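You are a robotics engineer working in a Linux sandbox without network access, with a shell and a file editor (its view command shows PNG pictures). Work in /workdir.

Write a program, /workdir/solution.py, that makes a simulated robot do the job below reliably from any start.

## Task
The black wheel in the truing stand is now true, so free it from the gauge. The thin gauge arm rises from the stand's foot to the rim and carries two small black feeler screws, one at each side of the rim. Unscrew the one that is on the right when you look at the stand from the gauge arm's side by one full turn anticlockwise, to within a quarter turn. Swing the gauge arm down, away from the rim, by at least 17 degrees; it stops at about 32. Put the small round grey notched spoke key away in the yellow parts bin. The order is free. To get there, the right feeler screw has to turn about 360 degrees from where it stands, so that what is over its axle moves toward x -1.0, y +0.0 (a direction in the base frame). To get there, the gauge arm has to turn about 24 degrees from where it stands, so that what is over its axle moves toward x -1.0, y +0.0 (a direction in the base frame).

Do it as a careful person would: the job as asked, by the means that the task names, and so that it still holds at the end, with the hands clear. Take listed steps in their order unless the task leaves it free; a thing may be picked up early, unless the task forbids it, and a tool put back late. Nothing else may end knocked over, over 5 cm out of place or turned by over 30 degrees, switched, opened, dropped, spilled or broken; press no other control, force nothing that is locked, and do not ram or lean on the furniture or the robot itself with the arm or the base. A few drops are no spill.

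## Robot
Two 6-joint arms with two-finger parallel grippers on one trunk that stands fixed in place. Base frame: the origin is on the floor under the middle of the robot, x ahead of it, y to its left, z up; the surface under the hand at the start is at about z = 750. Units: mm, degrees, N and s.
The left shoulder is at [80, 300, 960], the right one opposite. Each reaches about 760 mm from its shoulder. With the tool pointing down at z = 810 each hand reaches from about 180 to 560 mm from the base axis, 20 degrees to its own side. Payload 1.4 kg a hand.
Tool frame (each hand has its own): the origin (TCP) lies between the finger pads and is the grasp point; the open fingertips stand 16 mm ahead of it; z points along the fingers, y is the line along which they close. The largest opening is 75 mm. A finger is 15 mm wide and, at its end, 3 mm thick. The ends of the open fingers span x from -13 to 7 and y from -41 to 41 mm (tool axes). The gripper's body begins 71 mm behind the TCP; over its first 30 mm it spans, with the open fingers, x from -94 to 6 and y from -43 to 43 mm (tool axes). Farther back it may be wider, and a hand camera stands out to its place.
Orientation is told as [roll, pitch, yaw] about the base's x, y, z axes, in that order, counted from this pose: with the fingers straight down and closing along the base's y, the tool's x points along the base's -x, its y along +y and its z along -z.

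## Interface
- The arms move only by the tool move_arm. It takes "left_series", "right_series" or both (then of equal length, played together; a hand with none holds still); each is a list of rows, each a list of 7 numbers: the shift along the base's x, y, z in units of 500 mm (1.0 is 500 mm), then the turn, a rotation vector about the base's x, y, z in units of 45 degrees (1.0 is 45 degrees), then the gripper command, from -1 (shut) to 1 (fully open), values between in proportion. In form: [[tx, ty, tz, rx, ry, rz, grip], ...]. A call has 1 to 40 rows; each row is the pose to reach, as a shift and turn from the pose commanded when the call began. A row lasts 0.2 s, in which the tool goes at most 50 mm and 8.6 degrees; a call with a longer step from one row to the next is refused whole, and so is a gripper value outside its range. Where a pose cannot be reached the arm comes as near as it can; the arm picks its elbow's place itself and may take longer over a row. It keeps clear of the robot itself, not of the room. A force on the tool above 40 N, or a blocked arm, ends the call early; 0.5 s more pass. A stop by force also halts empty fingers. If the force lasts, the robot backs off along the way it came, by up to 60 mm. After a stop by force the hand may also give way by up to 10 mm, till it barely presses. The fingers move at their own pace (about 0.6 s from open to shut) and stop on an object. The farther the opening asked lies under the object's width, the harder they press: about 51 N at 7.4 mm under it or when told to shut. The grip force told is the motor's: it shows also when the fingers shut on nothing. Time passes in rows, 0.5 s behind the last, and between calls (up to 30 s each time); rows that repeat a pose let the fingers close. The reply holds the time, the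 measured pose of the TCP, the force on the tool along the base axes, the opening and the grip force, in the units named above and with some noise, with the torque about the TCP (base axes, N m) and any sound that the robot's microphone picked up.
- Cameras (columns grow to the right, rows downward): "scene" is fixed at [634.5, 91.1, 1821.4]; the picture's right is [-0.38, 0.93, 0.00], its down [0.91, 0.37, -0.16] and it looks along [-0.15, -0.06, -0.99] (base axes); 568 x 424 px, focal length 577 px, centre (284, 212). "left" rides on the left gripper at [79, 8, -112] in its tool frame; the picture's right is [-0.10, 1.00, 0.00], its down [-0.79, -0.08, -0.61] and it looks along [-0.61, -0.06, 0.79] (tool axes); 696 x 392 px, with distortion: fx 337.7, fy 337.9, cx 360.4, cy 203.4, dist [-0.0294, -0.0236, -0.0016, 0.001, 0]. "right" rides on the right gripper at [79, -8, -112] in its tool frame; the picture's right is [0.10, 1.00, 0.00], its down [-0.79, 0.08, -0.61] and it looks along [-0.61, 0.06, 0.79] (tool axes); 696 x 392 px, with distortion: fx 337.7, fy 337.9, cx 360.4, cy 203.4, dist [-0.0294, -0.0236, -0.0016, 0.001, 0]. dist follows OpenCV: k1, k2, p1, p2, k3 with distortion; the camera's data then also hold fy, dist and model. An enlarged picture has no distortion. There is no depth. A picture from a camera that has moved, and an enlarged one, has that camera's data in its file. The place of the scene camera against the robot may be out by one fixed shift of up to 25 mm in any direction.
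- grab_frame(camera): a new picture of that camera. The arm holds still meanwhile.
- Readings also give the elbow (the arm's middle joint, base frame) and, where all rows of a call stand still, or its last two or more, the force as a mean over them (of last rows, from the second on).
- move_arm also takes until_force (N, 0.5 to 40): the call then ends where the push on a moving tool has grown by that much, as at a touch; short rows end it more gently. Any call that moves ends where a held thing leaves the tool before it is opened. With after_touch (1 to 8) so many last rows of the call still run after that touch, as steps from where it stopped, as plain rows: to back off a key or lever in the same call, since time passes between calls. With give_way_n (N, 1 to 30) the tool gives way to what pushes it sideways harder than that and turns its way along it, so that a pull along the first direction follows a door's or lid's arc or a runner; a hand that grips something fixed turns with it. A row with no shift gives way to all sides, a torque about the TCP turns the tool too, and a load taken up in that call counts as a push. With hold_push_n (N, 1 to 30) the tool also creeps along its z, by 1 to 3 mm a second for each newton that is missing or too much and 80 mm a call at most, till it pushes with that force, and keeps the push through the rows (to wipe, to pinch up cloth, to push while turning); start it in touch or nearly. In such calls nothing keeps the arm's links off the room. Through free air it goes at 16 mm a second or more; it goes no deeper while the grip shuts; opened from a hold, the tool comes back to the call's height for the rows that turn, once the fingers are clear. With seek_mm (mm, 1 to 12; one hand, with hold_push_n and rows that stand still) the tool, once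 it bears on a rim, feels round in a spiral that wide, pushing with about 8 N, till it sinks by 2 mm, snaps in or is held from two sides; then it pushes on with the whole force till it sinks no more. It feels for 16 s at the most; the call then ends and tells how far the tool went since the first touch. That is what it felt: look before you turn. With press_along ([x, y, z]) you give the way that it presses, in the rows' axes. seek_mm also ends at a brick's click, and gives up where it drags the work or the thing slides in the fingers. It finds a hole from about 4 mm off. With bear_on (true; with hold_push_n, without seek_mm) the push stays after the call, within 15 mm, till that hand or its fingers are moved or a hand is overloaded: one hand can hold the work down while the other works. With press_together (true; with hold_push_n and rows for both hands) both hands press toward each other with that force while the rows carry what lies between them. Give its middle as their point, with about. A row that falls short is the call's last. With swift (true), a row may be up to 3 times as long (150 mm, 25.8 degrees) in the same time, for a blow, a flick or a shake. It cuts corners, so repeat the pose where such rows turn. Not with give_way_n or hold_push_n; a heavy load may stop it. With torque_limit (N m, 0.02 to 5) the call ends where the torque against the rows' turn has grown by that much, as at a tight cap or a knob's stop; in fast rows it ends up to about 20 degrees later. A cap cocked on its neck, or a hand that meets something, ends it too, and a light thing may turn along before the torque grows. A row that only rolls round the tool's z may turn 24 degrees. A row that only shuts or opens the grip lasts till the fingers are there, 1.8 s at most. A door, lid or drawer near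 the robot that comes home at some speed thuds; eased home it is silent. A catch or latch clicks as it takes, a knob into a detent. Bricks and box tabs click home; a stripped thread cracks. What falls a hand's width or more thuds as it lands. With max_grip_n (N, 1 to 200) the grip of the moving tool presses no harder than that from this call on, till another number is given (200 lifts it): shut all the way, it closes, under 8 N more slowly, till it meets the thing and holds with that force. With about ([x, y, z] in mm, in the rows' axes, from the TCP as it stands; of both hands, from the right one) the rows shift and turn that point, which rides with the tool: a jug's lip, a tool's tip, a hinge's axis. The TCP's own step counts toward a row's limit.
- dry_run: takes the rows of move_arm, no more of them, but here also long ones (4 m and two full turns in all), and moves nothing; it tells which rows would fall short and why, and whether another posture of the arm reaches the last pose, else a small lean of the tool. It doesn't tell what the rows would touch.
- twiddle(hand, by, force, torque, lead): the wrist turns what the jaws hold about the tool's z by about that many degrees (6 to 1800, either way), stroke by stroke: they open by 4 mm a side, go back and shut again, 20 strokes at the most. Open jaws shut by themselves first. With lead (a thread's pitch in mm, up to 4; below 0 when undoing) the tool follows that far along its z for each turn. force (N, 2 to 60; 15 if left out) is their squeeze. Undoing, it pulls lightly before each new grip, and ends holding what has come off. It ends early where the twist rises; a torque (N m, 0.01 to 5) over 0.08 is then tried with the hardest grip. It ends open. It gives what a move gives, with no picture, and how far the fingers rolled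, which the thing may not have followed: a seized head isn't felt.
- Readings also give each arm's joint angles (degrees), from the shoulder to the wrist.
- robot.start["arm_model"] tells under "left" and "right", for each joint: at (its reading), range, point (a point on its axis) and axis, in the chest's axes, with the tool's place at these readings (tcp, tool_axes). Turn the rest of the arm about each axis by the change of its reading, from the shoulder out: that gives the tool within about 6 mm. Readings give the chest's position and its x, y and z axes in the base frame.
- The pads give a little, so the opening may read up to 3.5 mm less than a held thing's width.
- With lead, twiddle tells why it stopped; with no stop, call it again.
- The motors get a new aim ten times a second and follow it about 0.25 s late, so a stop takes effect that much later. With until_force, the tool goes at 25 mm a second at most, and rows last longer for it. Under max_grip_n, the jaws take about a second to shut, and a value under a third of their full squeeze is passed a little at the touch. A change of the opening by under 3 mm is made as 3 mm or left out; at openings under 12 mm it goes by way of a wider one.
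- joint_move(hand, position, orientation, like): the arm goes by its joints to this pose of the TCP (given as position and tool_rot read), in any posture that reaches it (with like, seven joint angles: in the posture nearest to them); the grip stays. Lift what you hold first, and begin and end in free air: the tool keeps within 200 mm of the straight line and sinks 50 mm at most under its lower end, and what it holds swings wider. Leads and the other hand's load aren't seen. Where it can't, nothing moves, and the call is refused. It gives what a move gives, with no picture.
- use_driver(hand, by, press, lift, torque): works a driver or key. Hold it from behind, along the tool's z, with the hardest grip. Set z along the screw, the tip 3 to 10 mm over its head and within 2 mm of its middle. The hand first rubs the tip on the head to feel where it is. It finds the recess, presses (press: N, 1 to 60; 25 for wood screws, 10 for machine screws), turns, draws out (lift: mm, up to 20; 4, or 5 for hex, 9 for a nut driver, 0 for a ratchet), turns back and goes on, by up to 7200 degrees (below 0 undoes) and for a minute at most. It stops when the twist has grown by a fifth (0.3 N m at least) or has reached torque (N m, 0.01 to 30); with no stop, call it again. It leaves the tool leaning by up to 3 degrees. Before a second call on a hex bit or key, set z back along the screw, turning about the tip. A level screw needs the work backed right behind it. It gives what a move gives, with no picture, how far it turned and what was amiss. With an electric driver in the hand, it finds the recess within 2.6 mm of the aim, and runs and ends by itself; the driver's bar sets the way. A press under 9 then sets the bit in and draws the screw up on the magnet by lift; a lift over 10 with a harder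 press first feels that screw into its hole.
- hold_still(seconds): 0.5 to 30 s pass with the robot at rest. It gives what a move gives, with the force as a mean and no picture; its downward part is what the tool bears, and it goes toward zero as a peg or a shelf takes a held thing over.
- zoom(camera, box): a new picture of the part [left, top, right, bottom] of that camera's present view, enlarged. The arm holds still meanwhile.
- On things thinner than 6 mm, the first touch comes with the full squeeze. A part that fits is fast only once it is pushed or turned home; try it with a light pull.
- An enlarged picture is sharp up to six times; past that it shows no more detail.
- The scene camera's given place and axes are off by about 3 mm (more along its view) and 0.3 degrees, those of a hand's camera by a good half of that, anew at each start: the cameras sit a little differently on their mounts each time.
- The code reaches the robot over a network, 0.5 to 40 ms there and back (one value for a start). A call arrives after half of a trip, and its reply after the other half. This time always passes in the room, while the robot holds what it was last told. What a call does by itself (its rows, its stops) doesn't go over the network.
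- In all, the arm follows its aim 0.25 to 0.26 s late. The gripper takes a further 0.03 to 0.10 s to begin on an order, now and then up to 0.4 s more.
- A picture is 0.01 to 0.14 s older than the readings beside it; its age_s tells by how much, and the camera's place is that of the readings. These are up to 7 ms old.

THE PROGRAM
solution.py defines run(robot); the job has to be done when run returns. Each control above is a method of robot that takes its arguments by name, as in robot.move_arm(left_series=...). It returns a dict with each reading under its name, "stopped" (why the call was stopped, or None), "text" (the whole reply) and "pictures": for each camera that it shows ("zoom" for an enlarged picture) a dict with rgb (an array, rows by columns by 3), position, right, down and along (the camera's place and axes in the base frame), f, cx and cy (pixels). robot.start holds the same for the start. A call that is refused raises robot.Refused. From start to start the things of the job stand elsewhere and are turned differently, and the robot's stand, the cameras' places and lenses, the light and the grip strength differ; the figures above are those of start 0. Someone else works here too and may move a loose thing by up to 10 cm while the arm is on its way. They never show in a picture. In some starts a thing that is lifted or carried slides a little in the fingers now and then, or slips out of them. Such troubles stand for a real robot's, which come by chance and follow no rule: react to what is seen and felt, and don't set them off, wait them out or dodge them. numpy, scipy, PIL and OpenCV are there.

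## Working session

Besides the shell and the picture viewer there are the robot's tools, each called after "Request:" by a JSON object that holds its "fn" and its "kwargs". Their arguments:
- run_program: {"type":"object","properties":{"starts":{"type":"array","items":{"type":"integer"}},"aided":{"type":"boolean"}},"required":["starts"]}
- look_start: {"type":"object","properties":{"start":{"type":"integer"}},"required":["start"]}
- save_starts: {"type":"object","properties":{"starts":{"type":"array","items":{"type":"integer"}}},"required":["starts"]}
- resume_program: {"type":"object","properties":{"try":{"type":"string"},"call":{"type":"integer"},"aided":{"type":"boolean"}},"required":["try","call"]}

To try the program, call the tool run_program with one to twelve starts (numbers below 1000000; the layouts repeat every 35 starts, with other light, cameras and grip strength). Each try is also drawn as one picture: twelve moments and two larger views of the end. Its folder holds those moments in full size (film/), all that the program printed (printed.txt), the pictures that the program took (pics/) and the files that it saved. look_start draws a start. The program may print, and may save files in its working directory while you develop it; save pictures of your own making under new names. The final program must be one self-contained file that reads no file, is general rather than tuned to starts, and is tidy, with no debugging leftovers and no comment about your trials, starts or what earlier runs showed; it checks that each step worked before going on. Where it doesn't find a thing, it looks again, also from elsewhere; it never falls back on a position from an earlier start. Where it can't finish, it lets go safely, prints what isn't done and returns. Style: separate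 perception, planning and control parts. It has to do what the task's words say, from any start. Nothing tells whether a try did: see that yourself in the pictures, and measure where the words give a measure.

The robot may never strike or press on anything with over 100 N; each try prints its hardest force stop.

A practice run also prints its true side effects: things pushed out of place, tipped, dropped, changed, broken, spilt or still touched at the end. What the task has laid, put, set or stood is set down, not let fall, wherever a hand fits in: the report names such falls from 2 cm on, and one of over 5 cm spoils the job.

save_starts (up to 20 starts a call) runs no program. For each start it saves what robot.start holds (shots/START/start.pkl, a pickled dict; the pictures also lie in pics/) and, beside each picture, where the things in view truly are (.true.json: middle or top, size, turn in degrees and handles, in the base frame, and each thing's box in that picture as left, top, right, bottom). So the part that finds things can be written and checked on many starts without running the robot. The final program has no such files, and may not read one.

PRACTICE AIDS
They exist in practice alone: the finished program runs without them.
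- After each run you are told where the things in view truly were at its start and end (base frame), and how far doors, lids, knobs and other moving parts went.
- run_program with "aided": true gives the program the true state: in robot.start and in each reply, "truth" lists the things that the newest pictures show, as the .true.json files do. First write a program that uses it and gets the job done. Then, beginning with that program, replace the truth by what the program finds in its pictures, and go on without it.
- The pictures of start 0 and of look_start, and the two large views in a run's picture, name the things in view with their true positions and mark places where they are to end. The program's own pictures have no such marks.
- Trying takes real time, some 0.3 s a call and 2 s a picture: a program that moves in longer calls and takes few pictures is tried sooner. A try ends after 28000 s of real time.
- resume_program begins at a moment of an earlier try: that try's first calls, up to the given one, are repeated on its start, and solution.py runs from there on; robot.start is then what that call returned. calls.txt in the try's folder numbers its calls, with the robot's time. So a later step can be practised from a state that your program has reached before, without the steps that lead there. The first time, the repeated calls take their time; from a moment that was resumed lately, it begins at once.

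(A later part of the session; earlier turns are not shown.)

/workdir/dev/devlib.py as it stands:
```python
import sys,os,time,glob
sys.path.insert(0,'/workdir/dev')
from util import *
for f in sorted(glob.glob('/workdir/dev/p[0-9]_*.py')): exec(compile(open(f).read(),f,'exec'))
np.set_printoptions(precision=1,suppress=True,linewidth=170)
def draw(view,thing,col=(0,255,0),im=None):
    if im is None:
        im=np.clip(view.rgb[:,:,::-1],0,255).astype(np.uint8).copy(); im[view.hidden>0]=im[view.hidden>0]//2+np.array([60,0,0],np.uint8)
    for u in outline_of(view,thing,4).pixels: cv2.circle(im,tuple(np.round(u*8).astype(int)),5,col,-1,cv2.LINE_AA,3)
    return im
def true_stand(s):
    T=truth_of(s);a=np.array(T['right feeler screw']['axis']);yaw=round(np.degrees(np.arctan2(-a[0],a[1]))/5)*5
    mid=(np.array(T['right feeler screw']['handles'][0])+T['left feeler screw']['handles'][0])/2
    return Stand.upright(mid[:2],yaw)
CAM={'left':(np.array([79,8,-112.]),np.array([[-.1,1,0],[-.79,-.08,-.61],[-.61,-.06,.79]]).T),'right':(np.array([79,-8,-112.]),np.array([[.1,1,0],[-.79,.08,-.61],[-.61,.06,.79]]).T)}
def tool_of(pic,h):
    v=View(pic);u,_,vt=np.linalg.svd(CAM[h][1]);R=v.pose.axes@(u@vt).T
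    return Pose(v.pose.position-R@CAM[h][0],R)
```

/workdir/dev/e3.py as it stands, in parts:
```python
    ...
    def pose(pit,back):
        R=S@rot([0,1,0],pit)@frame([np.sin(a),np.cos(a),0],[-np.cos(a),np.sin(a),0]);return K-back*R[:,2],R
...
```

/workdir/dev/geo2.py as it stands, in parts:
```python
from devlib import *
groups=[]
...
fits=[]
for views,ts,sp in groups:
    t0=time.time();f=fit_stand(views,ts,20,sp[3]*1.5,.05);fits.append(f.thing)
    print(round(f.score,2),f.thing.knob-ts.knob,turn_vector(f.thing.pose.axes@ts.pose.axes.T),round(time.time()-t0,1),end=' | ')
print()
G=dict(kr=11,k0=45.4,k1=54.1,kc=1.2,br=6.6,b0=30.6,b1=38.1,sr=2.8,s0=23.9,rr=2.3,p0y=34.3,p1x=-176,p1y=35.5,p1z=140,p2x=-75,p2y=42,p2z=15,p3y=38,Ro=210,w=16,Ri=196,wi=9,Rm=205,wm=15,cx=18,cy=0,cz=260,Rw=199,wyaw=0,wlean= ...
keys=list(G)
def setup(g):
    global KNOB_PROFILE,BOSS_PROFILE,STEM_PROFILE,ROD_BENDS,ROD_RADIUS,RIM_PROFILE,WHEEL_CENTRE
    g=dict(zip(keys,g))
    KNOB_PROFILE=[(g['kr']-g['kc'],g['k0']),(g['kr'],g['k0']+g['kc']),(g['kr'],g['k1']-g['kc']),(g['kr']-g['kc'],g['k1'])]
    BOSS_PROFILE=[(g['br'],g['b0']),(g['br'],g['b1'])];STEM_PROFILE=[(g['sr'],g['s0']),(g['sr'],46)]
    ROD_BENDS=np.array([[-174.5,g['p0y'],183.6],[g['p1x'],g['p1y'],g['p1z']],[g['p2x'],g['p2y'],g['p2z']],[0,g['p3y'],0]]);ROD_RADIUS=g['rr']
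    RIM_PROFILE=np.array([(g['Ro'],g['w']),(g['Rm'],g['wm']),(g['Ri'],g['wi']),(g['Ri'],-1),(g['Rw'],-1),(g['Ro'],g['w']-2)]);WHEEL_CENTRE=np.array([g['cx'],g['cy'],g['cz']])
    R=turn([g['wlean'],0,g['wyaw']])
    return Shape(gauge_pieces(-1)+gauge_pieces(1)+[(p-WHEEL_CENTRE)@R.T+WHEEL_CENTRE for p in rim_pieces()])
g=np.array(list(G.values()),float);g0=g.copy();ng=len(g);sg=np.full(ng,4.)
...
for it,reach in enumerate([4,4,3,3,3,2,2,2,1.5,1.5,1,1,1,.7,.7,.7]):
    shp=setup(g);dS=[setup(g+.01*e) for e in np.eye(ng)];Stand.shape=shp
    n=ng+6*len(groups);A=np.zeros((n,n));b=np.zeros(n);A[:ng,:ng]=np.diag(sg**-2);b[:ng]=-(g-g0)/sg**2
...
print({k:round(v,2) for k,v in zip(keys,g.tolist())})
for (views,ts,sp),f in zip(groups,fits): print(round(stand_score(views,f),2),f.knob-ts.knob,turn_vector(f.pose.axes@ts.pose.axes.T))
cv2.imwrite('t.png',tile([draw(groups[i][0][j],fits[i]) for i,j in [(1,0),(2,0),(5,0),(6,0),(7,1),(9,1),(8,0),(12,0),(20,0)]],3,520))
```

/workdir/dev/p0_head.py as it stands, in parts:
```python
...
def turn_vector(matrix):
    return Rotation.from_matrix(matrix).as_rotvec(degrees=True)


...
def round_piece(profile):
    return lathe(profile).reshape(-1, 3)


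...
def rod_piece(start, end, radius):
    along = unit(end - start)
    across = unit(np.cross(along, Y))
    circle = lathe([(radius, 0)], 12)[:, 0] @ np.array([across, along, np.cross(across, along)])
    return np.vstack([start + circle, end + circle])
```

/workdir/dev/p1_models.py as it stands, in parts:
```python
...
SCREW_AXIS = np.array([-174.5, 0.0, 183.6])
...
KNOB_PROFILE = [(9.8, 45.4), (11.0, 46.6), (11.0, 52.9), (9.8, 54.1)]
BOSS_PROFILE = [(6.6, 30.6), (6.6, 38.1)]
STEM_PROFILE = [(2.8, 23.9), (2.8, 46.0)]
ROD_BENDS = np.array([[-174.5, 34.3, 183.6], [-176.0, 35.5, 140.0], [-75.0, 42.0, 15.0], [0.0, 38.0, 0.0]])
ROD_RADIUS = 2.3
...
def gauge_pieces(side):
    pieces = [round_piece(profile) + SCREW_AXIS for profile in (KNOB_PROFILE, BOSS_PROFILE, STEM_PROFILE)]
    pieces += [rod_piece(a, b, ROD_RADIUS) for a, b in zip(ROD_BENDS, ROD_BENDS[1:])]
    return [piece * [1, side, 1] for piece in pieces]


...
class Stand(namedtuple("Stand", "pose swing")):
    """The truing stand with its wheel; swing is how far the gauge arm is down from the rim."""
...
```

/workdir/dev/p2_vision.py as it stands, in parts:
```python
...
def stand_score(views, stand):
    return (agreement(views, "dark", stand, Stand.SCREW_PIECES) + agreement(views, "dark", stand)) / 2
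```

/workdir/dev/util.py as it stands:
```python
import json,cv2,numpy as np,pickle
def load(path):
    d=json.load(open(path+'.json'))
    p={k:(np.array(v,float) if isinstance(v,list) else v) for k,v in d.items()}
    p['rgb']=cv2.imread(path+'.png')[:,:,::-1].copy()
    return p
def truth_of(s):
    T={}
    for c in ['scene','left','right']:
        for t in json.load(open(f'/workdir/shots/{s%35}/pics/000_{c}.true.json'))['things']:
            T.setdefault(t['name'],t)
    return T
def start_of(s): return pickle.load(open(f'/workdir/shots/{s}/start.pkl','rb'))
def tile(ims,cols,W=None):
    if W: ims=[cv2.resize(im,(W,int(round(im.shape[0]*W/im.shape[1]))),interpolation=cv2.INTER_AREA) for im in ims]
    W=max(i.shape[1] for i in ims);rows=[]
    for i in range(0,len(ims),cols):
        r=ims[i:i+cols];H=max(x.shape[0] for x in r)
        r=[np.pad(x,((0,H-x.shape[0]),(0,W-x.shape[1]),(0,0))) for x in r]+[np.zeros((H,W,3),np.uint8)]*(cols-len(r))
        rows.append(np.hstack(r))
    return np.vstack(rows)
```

```bash
cd /workdir/dev; python3 - <<'E'
s=open('p1_models.py').read()
s=s.replace("""ROD_BENDS = np.array([[-174.5, 34.3, 183.6], [-176.0, 35.5, 140.0], [-75.0, 42.0, 15.0], [0.0, 38.0, 0.0]])""",
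"""ROD_BENDS = {-1: np.array([[-174.5, -34.3, 183.6], [-175.0, -34.0, 140.0], [-63.0, -27.0, 10.0], [0.0, -24.0, 0.0]]),
             1: np.array([[-174.5, 34.3, 183.6], [-175.0, 39.0, 140.0], [-63.0, 57.0, 10.0], [0.0, 59.0, 0.0]])}""")
s=s.replace("""    pieces = [round_piece(profile) + SCREW_AXIS for profile in (KNOB_PROFILE, BOSS_PROFILE, STEM_PROFILE)]
    pieces += [rod_piece(a, b, ROD_RADIUS) for a, b in zip(ROD_BENDS, ROD_BENDS[1:])]
    return [piece * [1, side, 1] for piece in pieces]
""","""    screw = [round_piece(profile) * [1, side, 1] + SCREW_AXIS for profile in (KNOB_PROFILE, BOSS_PROFILE, STEM_PROFILE)]
    return screw + [rod_piece(a, b, ROD_RADIUS) for a, b in zip(ROD_BENDS[side], ROD_BENDS[side][1:])]
""")
open('p1_models.py','w').write(s)
s=open('geo2.py').read()
s=s.replace("p1x=-176,p1y=35.5,p1z=140,p2x=-75,p2y=42,p2z=15,p3y=38,","p1x=-175,p1y=39,p1z=140,p2x=-63,p2y=57,p2z=10,p3y=59,r1y=-34,r2y=-27,r3y=-24,")
s=s.replace("ROD_BENDS=np.array([[-174.5,g['p0y'],183.6],[g['p1x'],g['p1y'],g['p1z']],[g['p2x'],g['p2y'],g['p2z']],[0,g['p3y'],0]])","ROD_BENDS={k:np.array([[-174.5,k*g['p0y'],183.6],[g['p1x'],g[c+'1y'],g['p1z']],[g['p2x'],g[c+'2y'],g['p2z']],[0,g[c+'3y'],0]]) for k,c in ((1,'p'),(-1,'r'))}")
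s=s.replace("    shp=setup(g);","    fits=[Stand(f.gauge,0.) for f in fits];shp=setup(g);")
s=s[:s.index("for views,ts,sp in groups:")]+s[s.index("for views,ts,sp in groups:"):].replace("    print(round(f.score,2),f.thing.knob-ts.knob,turn_vector(f.thing.pose.axes@ts.pose.axes.T),round(time.time()-t0,1),end=' | ')\n","")
s=s.replace("print(round(stand_score(views,f),2),f.knob-ts.knob,turn_vector(f.pose.axes@ts.pose.axes.T))","print(round(stand_score(views,f),2),f.knob-ts.knob,turn_vector(f.pose.axes@ts.pose.axes.T),end='\\n' if f is fits[fits.index(f) if 0 else [id(x) for x in fits].index(id(f))|3] else ' | ')")
open('geo2.py','w').write(s)
E
python3 geo2.py
```

```text
{'kr': 11.0, 'k0': 45.4, 'k1': 54.1, 'kc': 1.2, 'br': 6.6, 'b0': 30.6, 'b1': 38.1, 'sr': 2.8, 's0': 23.9, 'rr': 2.3, 'p0y': 34.3, 'p1x': -175.0, 'p1y': 39.0, 'p1z': 140.0, 'p2x': -63.0, 'p2y': 57.0, 'p2z': 10.0, 'p3y': 59.0, 'r1y': -34.0, 'r2y': -27.0, 'r3y': -24.0, 'Ro': 210.0, 'w': 16.0, 'Ri': 196.0, 'wi': 9.0, 'Rm': 205.0, 'wm': 15.0, 'cx': 18.0, 'cy': -0.12, 'cz': 260.0, 'Rw': 199.0, 'wyaw': 0.11, 'wlean': 0.18}
0.79 [-5.4 -2.7 -7.5] [-0.4 -0.6 -0.2] | 0.39 [ -4.2 -10.6   6.9] [-1.7 -0.2 -2.7] | 0.36 [1.2 2.  5.7] [-2.2 -3.7  0.4] | 0.57 [-1.4  7.1  8.4] [-2.9 -4.9  3.7]
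0.74 [ -3.3 -11.6 -14.2] [-0.4  0.5 -0. ] | 0.66 [ 5.7  7.1 -9.5] [-1.9 -0.5  0.9] | 0.71 [ 5.5  8.3 -8.1] [-1.9 -0.6  1.2] | 0.68 [ 9.5  7.9 -5.9] [-2.4 -0.6 -0. ]
0.71 [11.9 -6.9 -0.4] [-0.6 -0.2  0.3] | 0.71 [2.6 7.6 8. ] [ 0.1 -0.9  0.1] | 0.76 [2.2 7.6 7.4] [ 0.5 -0.8  0. ] | 0.71 [ 0.1  6.  10.3] [ 0.5 -0.9 -0. ]
0.8 [13.1 -0.8 -2.1] [-0.6  0.5 -0.3] | 0.69 [-3.7 -0.5 15.3] [2.8 0.7 0.2] | 0.57 [-9.8 -2.  14.9] [ 2.4 -1.2  0.2] | 0.67 [-8.9 -0.5 11.5] [2.1 0.3 1.7]
0.71 [17.7  8.9 -2. ] [-0.5  0.2 -0.1] | 0.78 [-4.3 12.7  5.2] [-2.5 -3.9  1.8] | 0.74 [-3.8 10.2  5. ] [-1.9 -3.8  1.7] | 0.7 [-4.2  8.9  5.1] [-2.7 -3.9  0.2]
0.79 [ 0.6 -6.3 -1.3] [-0.7  0.5  0. ] | 0.72 [12.3  3.8 -4.8] [-2.8 -1.4 -1.7] | 0.69 [ 8.8  9.  -1.1] [-2.2 -1.7 -1.6] | 0.57 [17.  12.6  5.8] [-0.8 -2.8  0.2]
```

View /workdir/dev/t.png

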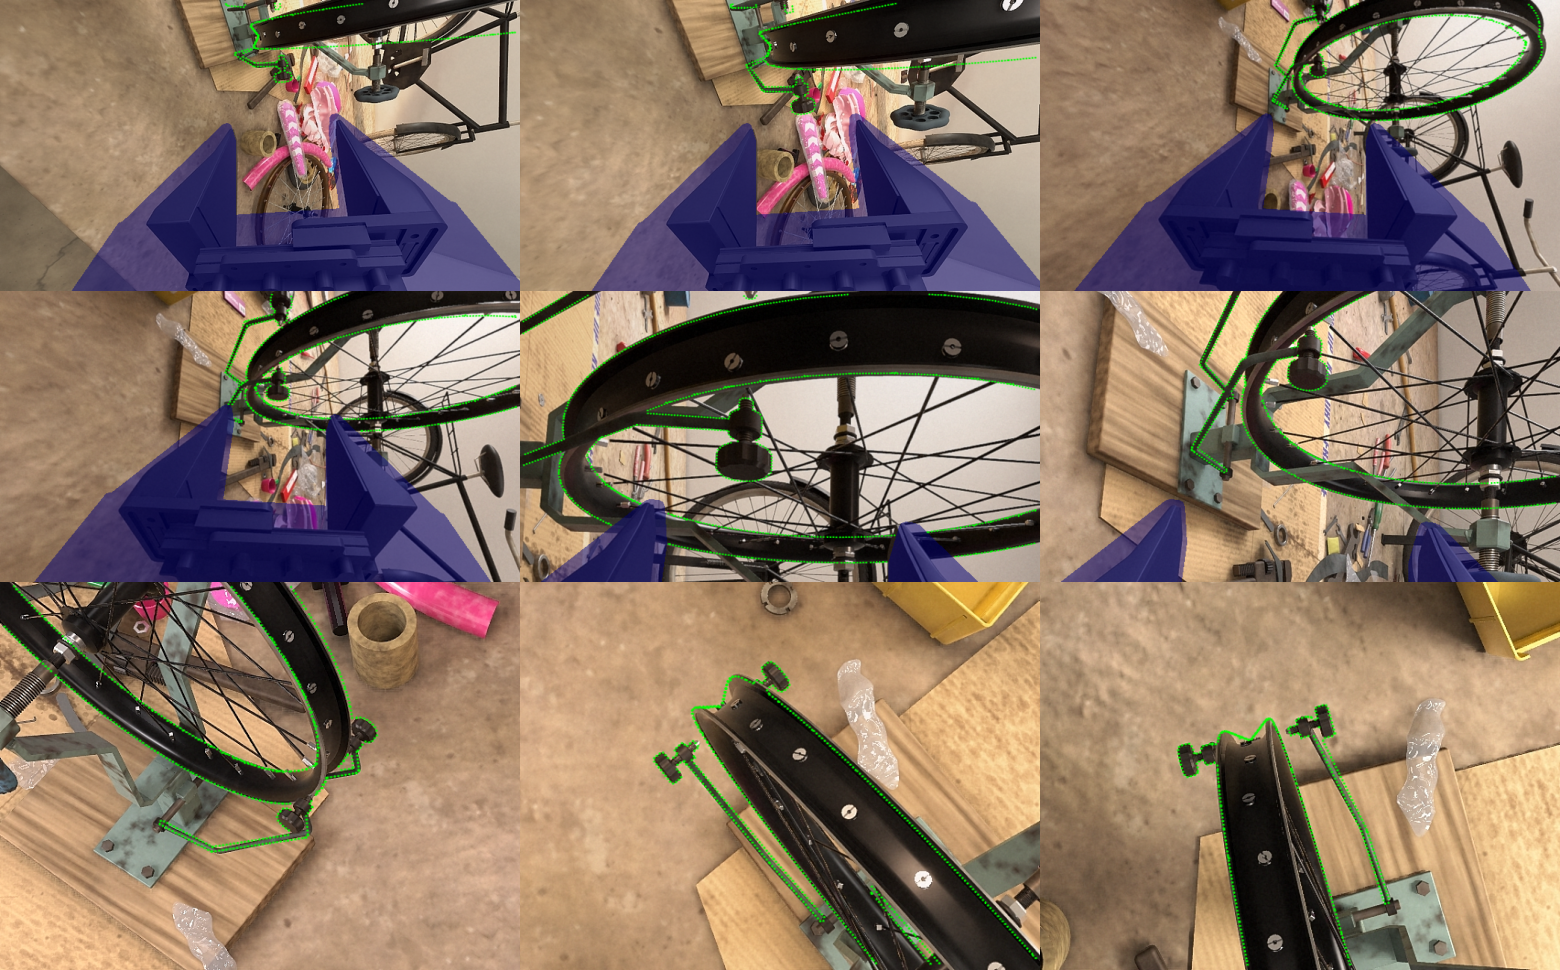

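```bash
cd /workdir/dev; python3 - <<'E'
s=open('geo2.py').read()
s=s.replace("from devlib import *","exec(open('/workdir/dev/devlib.py').read())")
s=s.replace("cv2.imwrite('t.png',tile([draw(groups[i][0][j],fits[i]) for i,j in [(1,0),(2,0),(5,0),(6,0),(7,1),(9,1),(8,0),(12,0),(20,0)]],3,520))","cv2.imwrite('t.png',tile([draw(groups[i][0][j],fits[i]) for i,j in [(1,1),(2,1),(3,1),(14,1),(23,1),(8,1)]],3,520))")
open('geo2.py','w').write(s)
E
python3 geo2.py
```

```text
{'kr': 10.85, 'k0': 44.68, 'k1': 53.39, 'kc': 1.84, 'br': 6.42, 'b0': 30.31, 'b1': 37.65, 'sr': 2.71, 's0': 24.56, 'rr': 2.31, 'p0y': 33.95, 'p1x': -176.85, 'p1y': 34.19, 'p1z': 142.7, 'p2x': -67.48, 'p2y': 54.51, 'p2z': 13.17, 'p3y': 57.72, 'r1y': -34.18, 'r2y': -29.77, 'r3y': -27.27, 'Ro': 209.2, 'w': 16.09, 'Ri': 197.55, 'wi': 10.87, 'Rm': 200.57, 'wm': 13.86, 'cx': 18.09, 'cy': 0.19, 'cz': 260.1, 'Rw': 195.72, 'wyaw': -0.13, 'wlean': -0.36}
0.85 [-9.  -9.   3.7] [-0.  -0.3  0. ] | 0.34 [ 1.1 -6.5  0.5] [-1.8  0.1  2.7] | 0.59 [1.1 1.9 6. ] [-2.  -4.1  2. ] | 0.54 [-5.5  4.2  8.4] [-1.8 -4.8  3.8]
0.82 [-9.2 -8.4  3. ] [ 0.1  0.3 -0.2] | 0.83 [ 2.2  4.1 -8.1] [-1.8 -0.8  1.3] | 0.86 [ 1.8  5.9 -6.3] [-1.8 -0.9  1.5] | 0.85 [ 5.4  5.7 -6.1] [-2.1 -0.9  0.3]
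0.91 [ 9.4 -4.3  5. ] [-0.4  0.5  0.3] | 0.86 [-0.6  4.7  9.2] [ 0.2 -1.2  0.4] | 0.87 [-1.6  4.9  8.9] [ 0.7 -1.2  0.4] | 0.86 [-3.7  3.9  9.7] [ 0.8 -1.3  0.2]
0.91 [13.2 -1.9  7.8] [-0.2  0.1 -0.2] | 0.78 [-6.  -2.3 15.9] [3.  0.5 0.4] | 0.69 [-10.5  -3.5  15.1] [ 3.  -0.3  0.7] | 0.85 [-10.6  -2.1  11. ] [2.6 0.3 2.1]
0.89 [19.7  8.9  8. ] [-0.1 -0.1  0. ] | 0.88 [-7.9  9.3  6.8] [-2.3 -4.3  2.2] | 0.84 [-7.7  7.5  6.7] [-1.8 -4.3  2.1] | 0.88 [-7.9  6.9  4.7] [-2.4 -4.3  0.5]
0.89 [-0.2 -6.2  9.8] [-0.3  0.   0.2] | 0.83 [ 8.8  0.8 -3.3] [-2.6 -1.7 -1.3] | 0.82 [5.  6.5 0.6] [-2.1 -2.  -1.3] | 0.84 [5.  7.2 5.2] [-0.7 -1.9 -2.4]
```

View /workdir/dev/t.png

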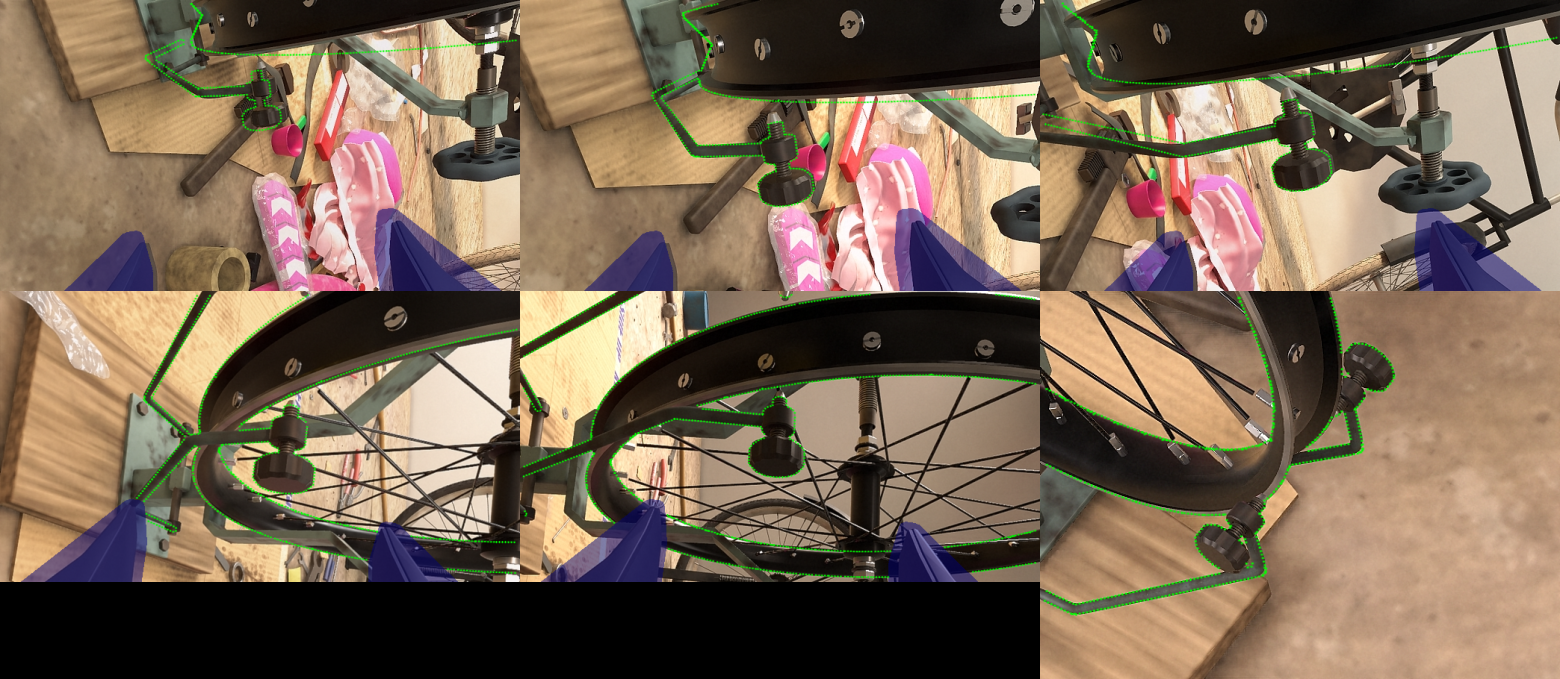

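```bash
cd /workdir; ls; ls dev; wc -l dev/*.py; cat dev/p0_head.py dev/p1_models.py
```

```text
dev
pics
runs
shots
solution.py
start0
ba.pkl
ba.py
ba2.py
devlib.py
e1.py
e2.py
e3.py
geo.py
geo2.py
handv.py
kin0.py
lib0.py
m_scene_0.png
m_scene_18.png
m_scene_27.png
m_scene_9.png
mont.py
p0_head.py
p1_models.py
p2_vision.py
reach.py
summ.py
t.png
t2.png
t_stand.py
tile.py
util.py
vis0.py
   36 dev/ba.py
   36 dev/ba2.py
   18 dev/devlib.py
   17 dev/e1.py
   15 dev/e2.py
   31 dev/e3.py
   43 dev/geo.py
   47 dev/geo2.py
   21 dev/handv.py
   20 dev/kin0.py
   81 dev/lib0.py
   14 dev/mont.py
  109 dev/p0_head.py
  115 dev/p1_models.py
  240 dev/p2_vision.py
   18 dev/reach.py
   14 dev/summ.py
    7 dev/t_stand.py
   12 dev/tile.py
   21 dev/util.py
   52 dev/vis0.py
  967 total
"""Free a trued wheel from its gauge and put the spoke key away.

Parts: geometry helpers, models of the things, perception (outline fits in camera pictures),
planning (arm kinematics and clearances), control (compliant arm motion) and the job itself.
Units are mm and degrees, and everything is in the base frame unless it says otherwise.
"""
from collections import namedtuple
from functools import cached_property
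from itertools import product

import cv2
import numpy as np
from scipy.ndimage import map_coordinates, maximum_filter
from scipy.spatial.transform import Rotation


class Trouble(Exception):
    """A step could not be done."""


# ======================================================================================
# Geometry
# ======================================================================================

X, Y, Z = np.eye(3)
TOOL_DOWN = np.diag([-1.0, 1.0, -1.0])


def unit(v):
    return np.asarray(v, float) / np.linalg.norm(v)


def turn(axis, degrees=1.0):
    """Rotation matrix of the rotation vector axis * degrees."""
    return cv2.Rodrigues(np.radians(np.asarray(axis, float) * degrees))[0]


def turn_vector(matrix):
    return Rotation.from_matrix(matrix).as_rotvec(degrees=True)


def heading(v):
    return np.degrees(np.arctan2(v[1], v[0]))


class Pose(namedtuple("Pose", "position axes")):
    """A rigid frame; the columns of axes are its x, y and z."""

    def to_base(self, points):
        return self.position + np.asarray(points, float) @ self.axes.T

    def to_local(self, points):
        return (np.asarray(points, float) - self.position) @ self.axes

    def shifted(self, shift):
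        return Pose(self.position + shift, self.axes)

    def backed(self, distance):
        return self.shifted(-distance * self.axes[:, 2])

    def turned(self, centre, rotation):
        return Pose(centre + rotation @ (self.position - centre), rotation @ self.axes)

    def toward(self, other, part):
        rotation = turn(turn_vector(other.axes @ self.axes.T), part)
        return Pose(self.position + part * (other.position - self.position), rotation @ self.axes)

    def gap(self, other):
        """Distance and angle to another pose."""
        return (np.linalg.norm(other.position - self.position),
                np.linalg.norm(turn_vector(other.axes @ self.axes.T)))


class Shape:
    """A body made of convex pieces, each given by its corners."""

    def __init__(self, pieces):
        ends = np.cumsum([len(piece) for piece in pieces])
        self.corners = np.vstack(pieces).astype(float)
        self.spans = list(zip(np.r_[0, ends[:-1]], ends))


def block(xs, ys, zs):
    return np.array(list(product(xs, ys, zs)), float)


def lathe(profile, count=24):
    """Points of a (radius, y) profile swept round the y axis, as [angle, point, xyz]."""
    radius, y = np.array(profile, float).T
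    angle = np.linspace(0, 2 * np.pi, count, endpoint=False)[:, None]
    return np.stack(np.broadcast_arrays(radius * np.cos(angle), y, radius * np.sin(angle)), axis=-1)


def round_piece(profile):
    return lathe(profile).reshape(-1, 3)


def ring_pieces(profile, count):
    sections = lathe(profile, count)
    return list(np.concatenate([sections, np.roll(sections, 1, axis=0)], axis=1))


def rod_piece(start, end, radius):
    along = unit(end - start)
    across = unit(np.cross(along, Y))
    circle = lathe([(radius, 0)], 12)[:, 0] @ np.array([across, along, np.cross(across, along)])
    return np.vstack([start + circle, end + circle])


# ======================================================================================
# Models of the things
# ======================================================================================

TABLE_Z = 750.0

# The stand's frame: origin on the gauge arm's hinge, y along the hinge to the left, x toward the wheel's far side.
HINGE_HEIGHT = 89.0
STAND_LEAN = 2.9
SCREW_AXIS = np.array([-174.5, 0.0, 183.6])
WHEEL_CENTRE = np.array([18.0, 0.0, 260.0])
KNOB_OFFSET = 49.7
KNOB_DIAMETER = 22.0
KNOB_PROFILE = [(9.8, 45.4), (11.0, 46.6), (11.0, 52.9), (9.8, 54.1)]
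BOSS_PROFILE = [(6.6, 30.6), (6.6, 38.1)]
STEM_PROFILE = [(2.8, 23.9), (2.8, 46.0)]
ROD_BENDS = {-1: np.array([[-174.5, -34.3, 183.6], [-175.0, -34.0, 140.0], [-63.0, -27.0, 10.0], [0.0, -24.0, 0.0]]),
             1: np.array([[-174.5, 34.3, 183.6], [-175.0, 39.0, 140.0], [-63.0, 57.0, 10.0], [0.0, 59.0, 0.0]])}
ROD_RADIUS = 2.3
RIM_PROFILE = np.array([(210, 16), (208, 16), (196, 9), (196, -1), (199, -1), (210, 14)], float)
RIM_RADIUS = 203.0

KEY_RADIUS, KEY_BORE, KEY_HEIGHT = 17.5, 11.3, 7.0

# The bin's frame: origin in the middle of its underside, y along it from the low front to the back.
BIN_HALF_WIDTH, BIN_HALF_LENGTH, BIN_HEIGHT, BIN_FRONT_HEIGHT, BIN_FLOOR = 73.0, 115.0, 125.0, 85.0, 4.0


def gauge_pieces(side):
    screw = [round_piece(profile) * [1, side, 1] + SCREW_AXIS for profile in (KNOB_PROFILE, BOSS_PROFILE, STEM_PROFILE)]
    return screw + [rod_piece(a, b, ROD_RADIUS) for a, b in zip(ROD_BENDS[side], ROD_BENDS[side][1:])]


def rim_pieces():
    return [piece + WHEEL_CENTRE for side in (-1, 1) for piece in ring_pieces(RIM_PROFILE * [1, side], 72)]


def hand_pieces(width):
    """The fingers and the gripper's body, in the tool frame."""
    def finger(side):
        sections = [block(xs, side * (width / 2 + np.array(ys)), [z])
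                    for xs, ys, z in (((-6, 7), (0, 3), 16), ((-75, 7), (2, 31), -64))]
        return np.vstack(sections)
    reach = max(45, width / 2 + 31)
    return [finger(-1), finger(1), block((-94, 7), (-reach, reach), (-100, -62))]


class Stand(namedtuple("Stand", "pose swing")):
    """The truing stand with its wheel; swing is how far the gauge arm is down from the rim."""

    GAUGE = gauge_pieces(-1) + gauge_pieces(1)
    shape = Shape(GAUGE + rim_pieces())
    SCREW_PIECES, GAUGE_PIECES = [0, 1, 2, 6, 7, 8], list(range(len(GAUGE)))

    @classmethod
    def upright(cls, screw_xy, yaw):
        axes = turn(Z, yaw) @ turn(X, STAND_LEAN)
        return cls(Pose(np.r_[screw_xy - (axes @ SCREW_AXIS)[:2], TABLE_Z + HINGE_HEIGHT], axes), 0.0)

    @property
    def gauge(self):
        return Pose(self.pose.position, self.pose.axes @ turn(-Y, self.swing))

    @property
    def axis(self):
        return self.pose.axes[:, 1]

    @property
    def knob(self):
        """Middle of the right feeler screw's knob."""
        return self.gauge.to_base(SCREW_AXIS - KNOB_OFFSET * Y)

    anchor = knob

    def corners(self):
        split = self.shape.spans[len(self.GAUGE)][0]
        return np.vstack([self.gauge.to_base(self.shape.corners[:split]),
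                          self.pose.to_base(self.shape.corners[split:])])

    def adjusted(self, change):
        """The stand shifted and turned about the knob; the last entry swings the stand under the gauge arm."""
        pose = self.pose.turned(self.pose.position, turn(self.axis, change[6]))
        pose = pose.turned(self.knob, turn(change[3:6])).shifted(change[:3])
        return Stand(pose, self.swing + change[6])


class Loose(namedtuple("Loose", "pose")):
    """A rigid thing whose frame has its origin in the middle of its underside."""

    @classmethod
    def at(cls, xy, yaw=0.0, z=TABLE_Z):
        return cls(Pose(np.r_[xy[:2], z], turn(Z, yaw)))

    @property
    def anchor(self):
        return self.pose.position

    def corners(self):
        return self.pose.to_base(self.shape.corners)

    def adjusted(self, change):
        return type(self)(self.pose.turned(self.anchor, turn(change[3:6])).shifted(change[:3]))


class Key(Loose):
    shape = Shape([piece[:, [0, 2, 1]] for piece in
                   ring_pieces(list(product((KEY_BORE, KEY_RADIUS), (0, KEY_HEIGHT))), 24)])


class Bin(Loose):
    shape = Shape([np.vstack([
        block((-BIN_HALF_WIDTH, BIN_HALF_WIDTH), (-BIN_HALF_LENGTH, BIN_HALF_LENGTH), (0, BIN_FRONT_HEIGHT)),
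        block((-BIN_HALF_WIDTH, BIN_HALF_WIDTH), (12 - BIN_HALF_LENGTH, BIN_HALF_LENGTH), (BIN_HEIGHT,))])])
```

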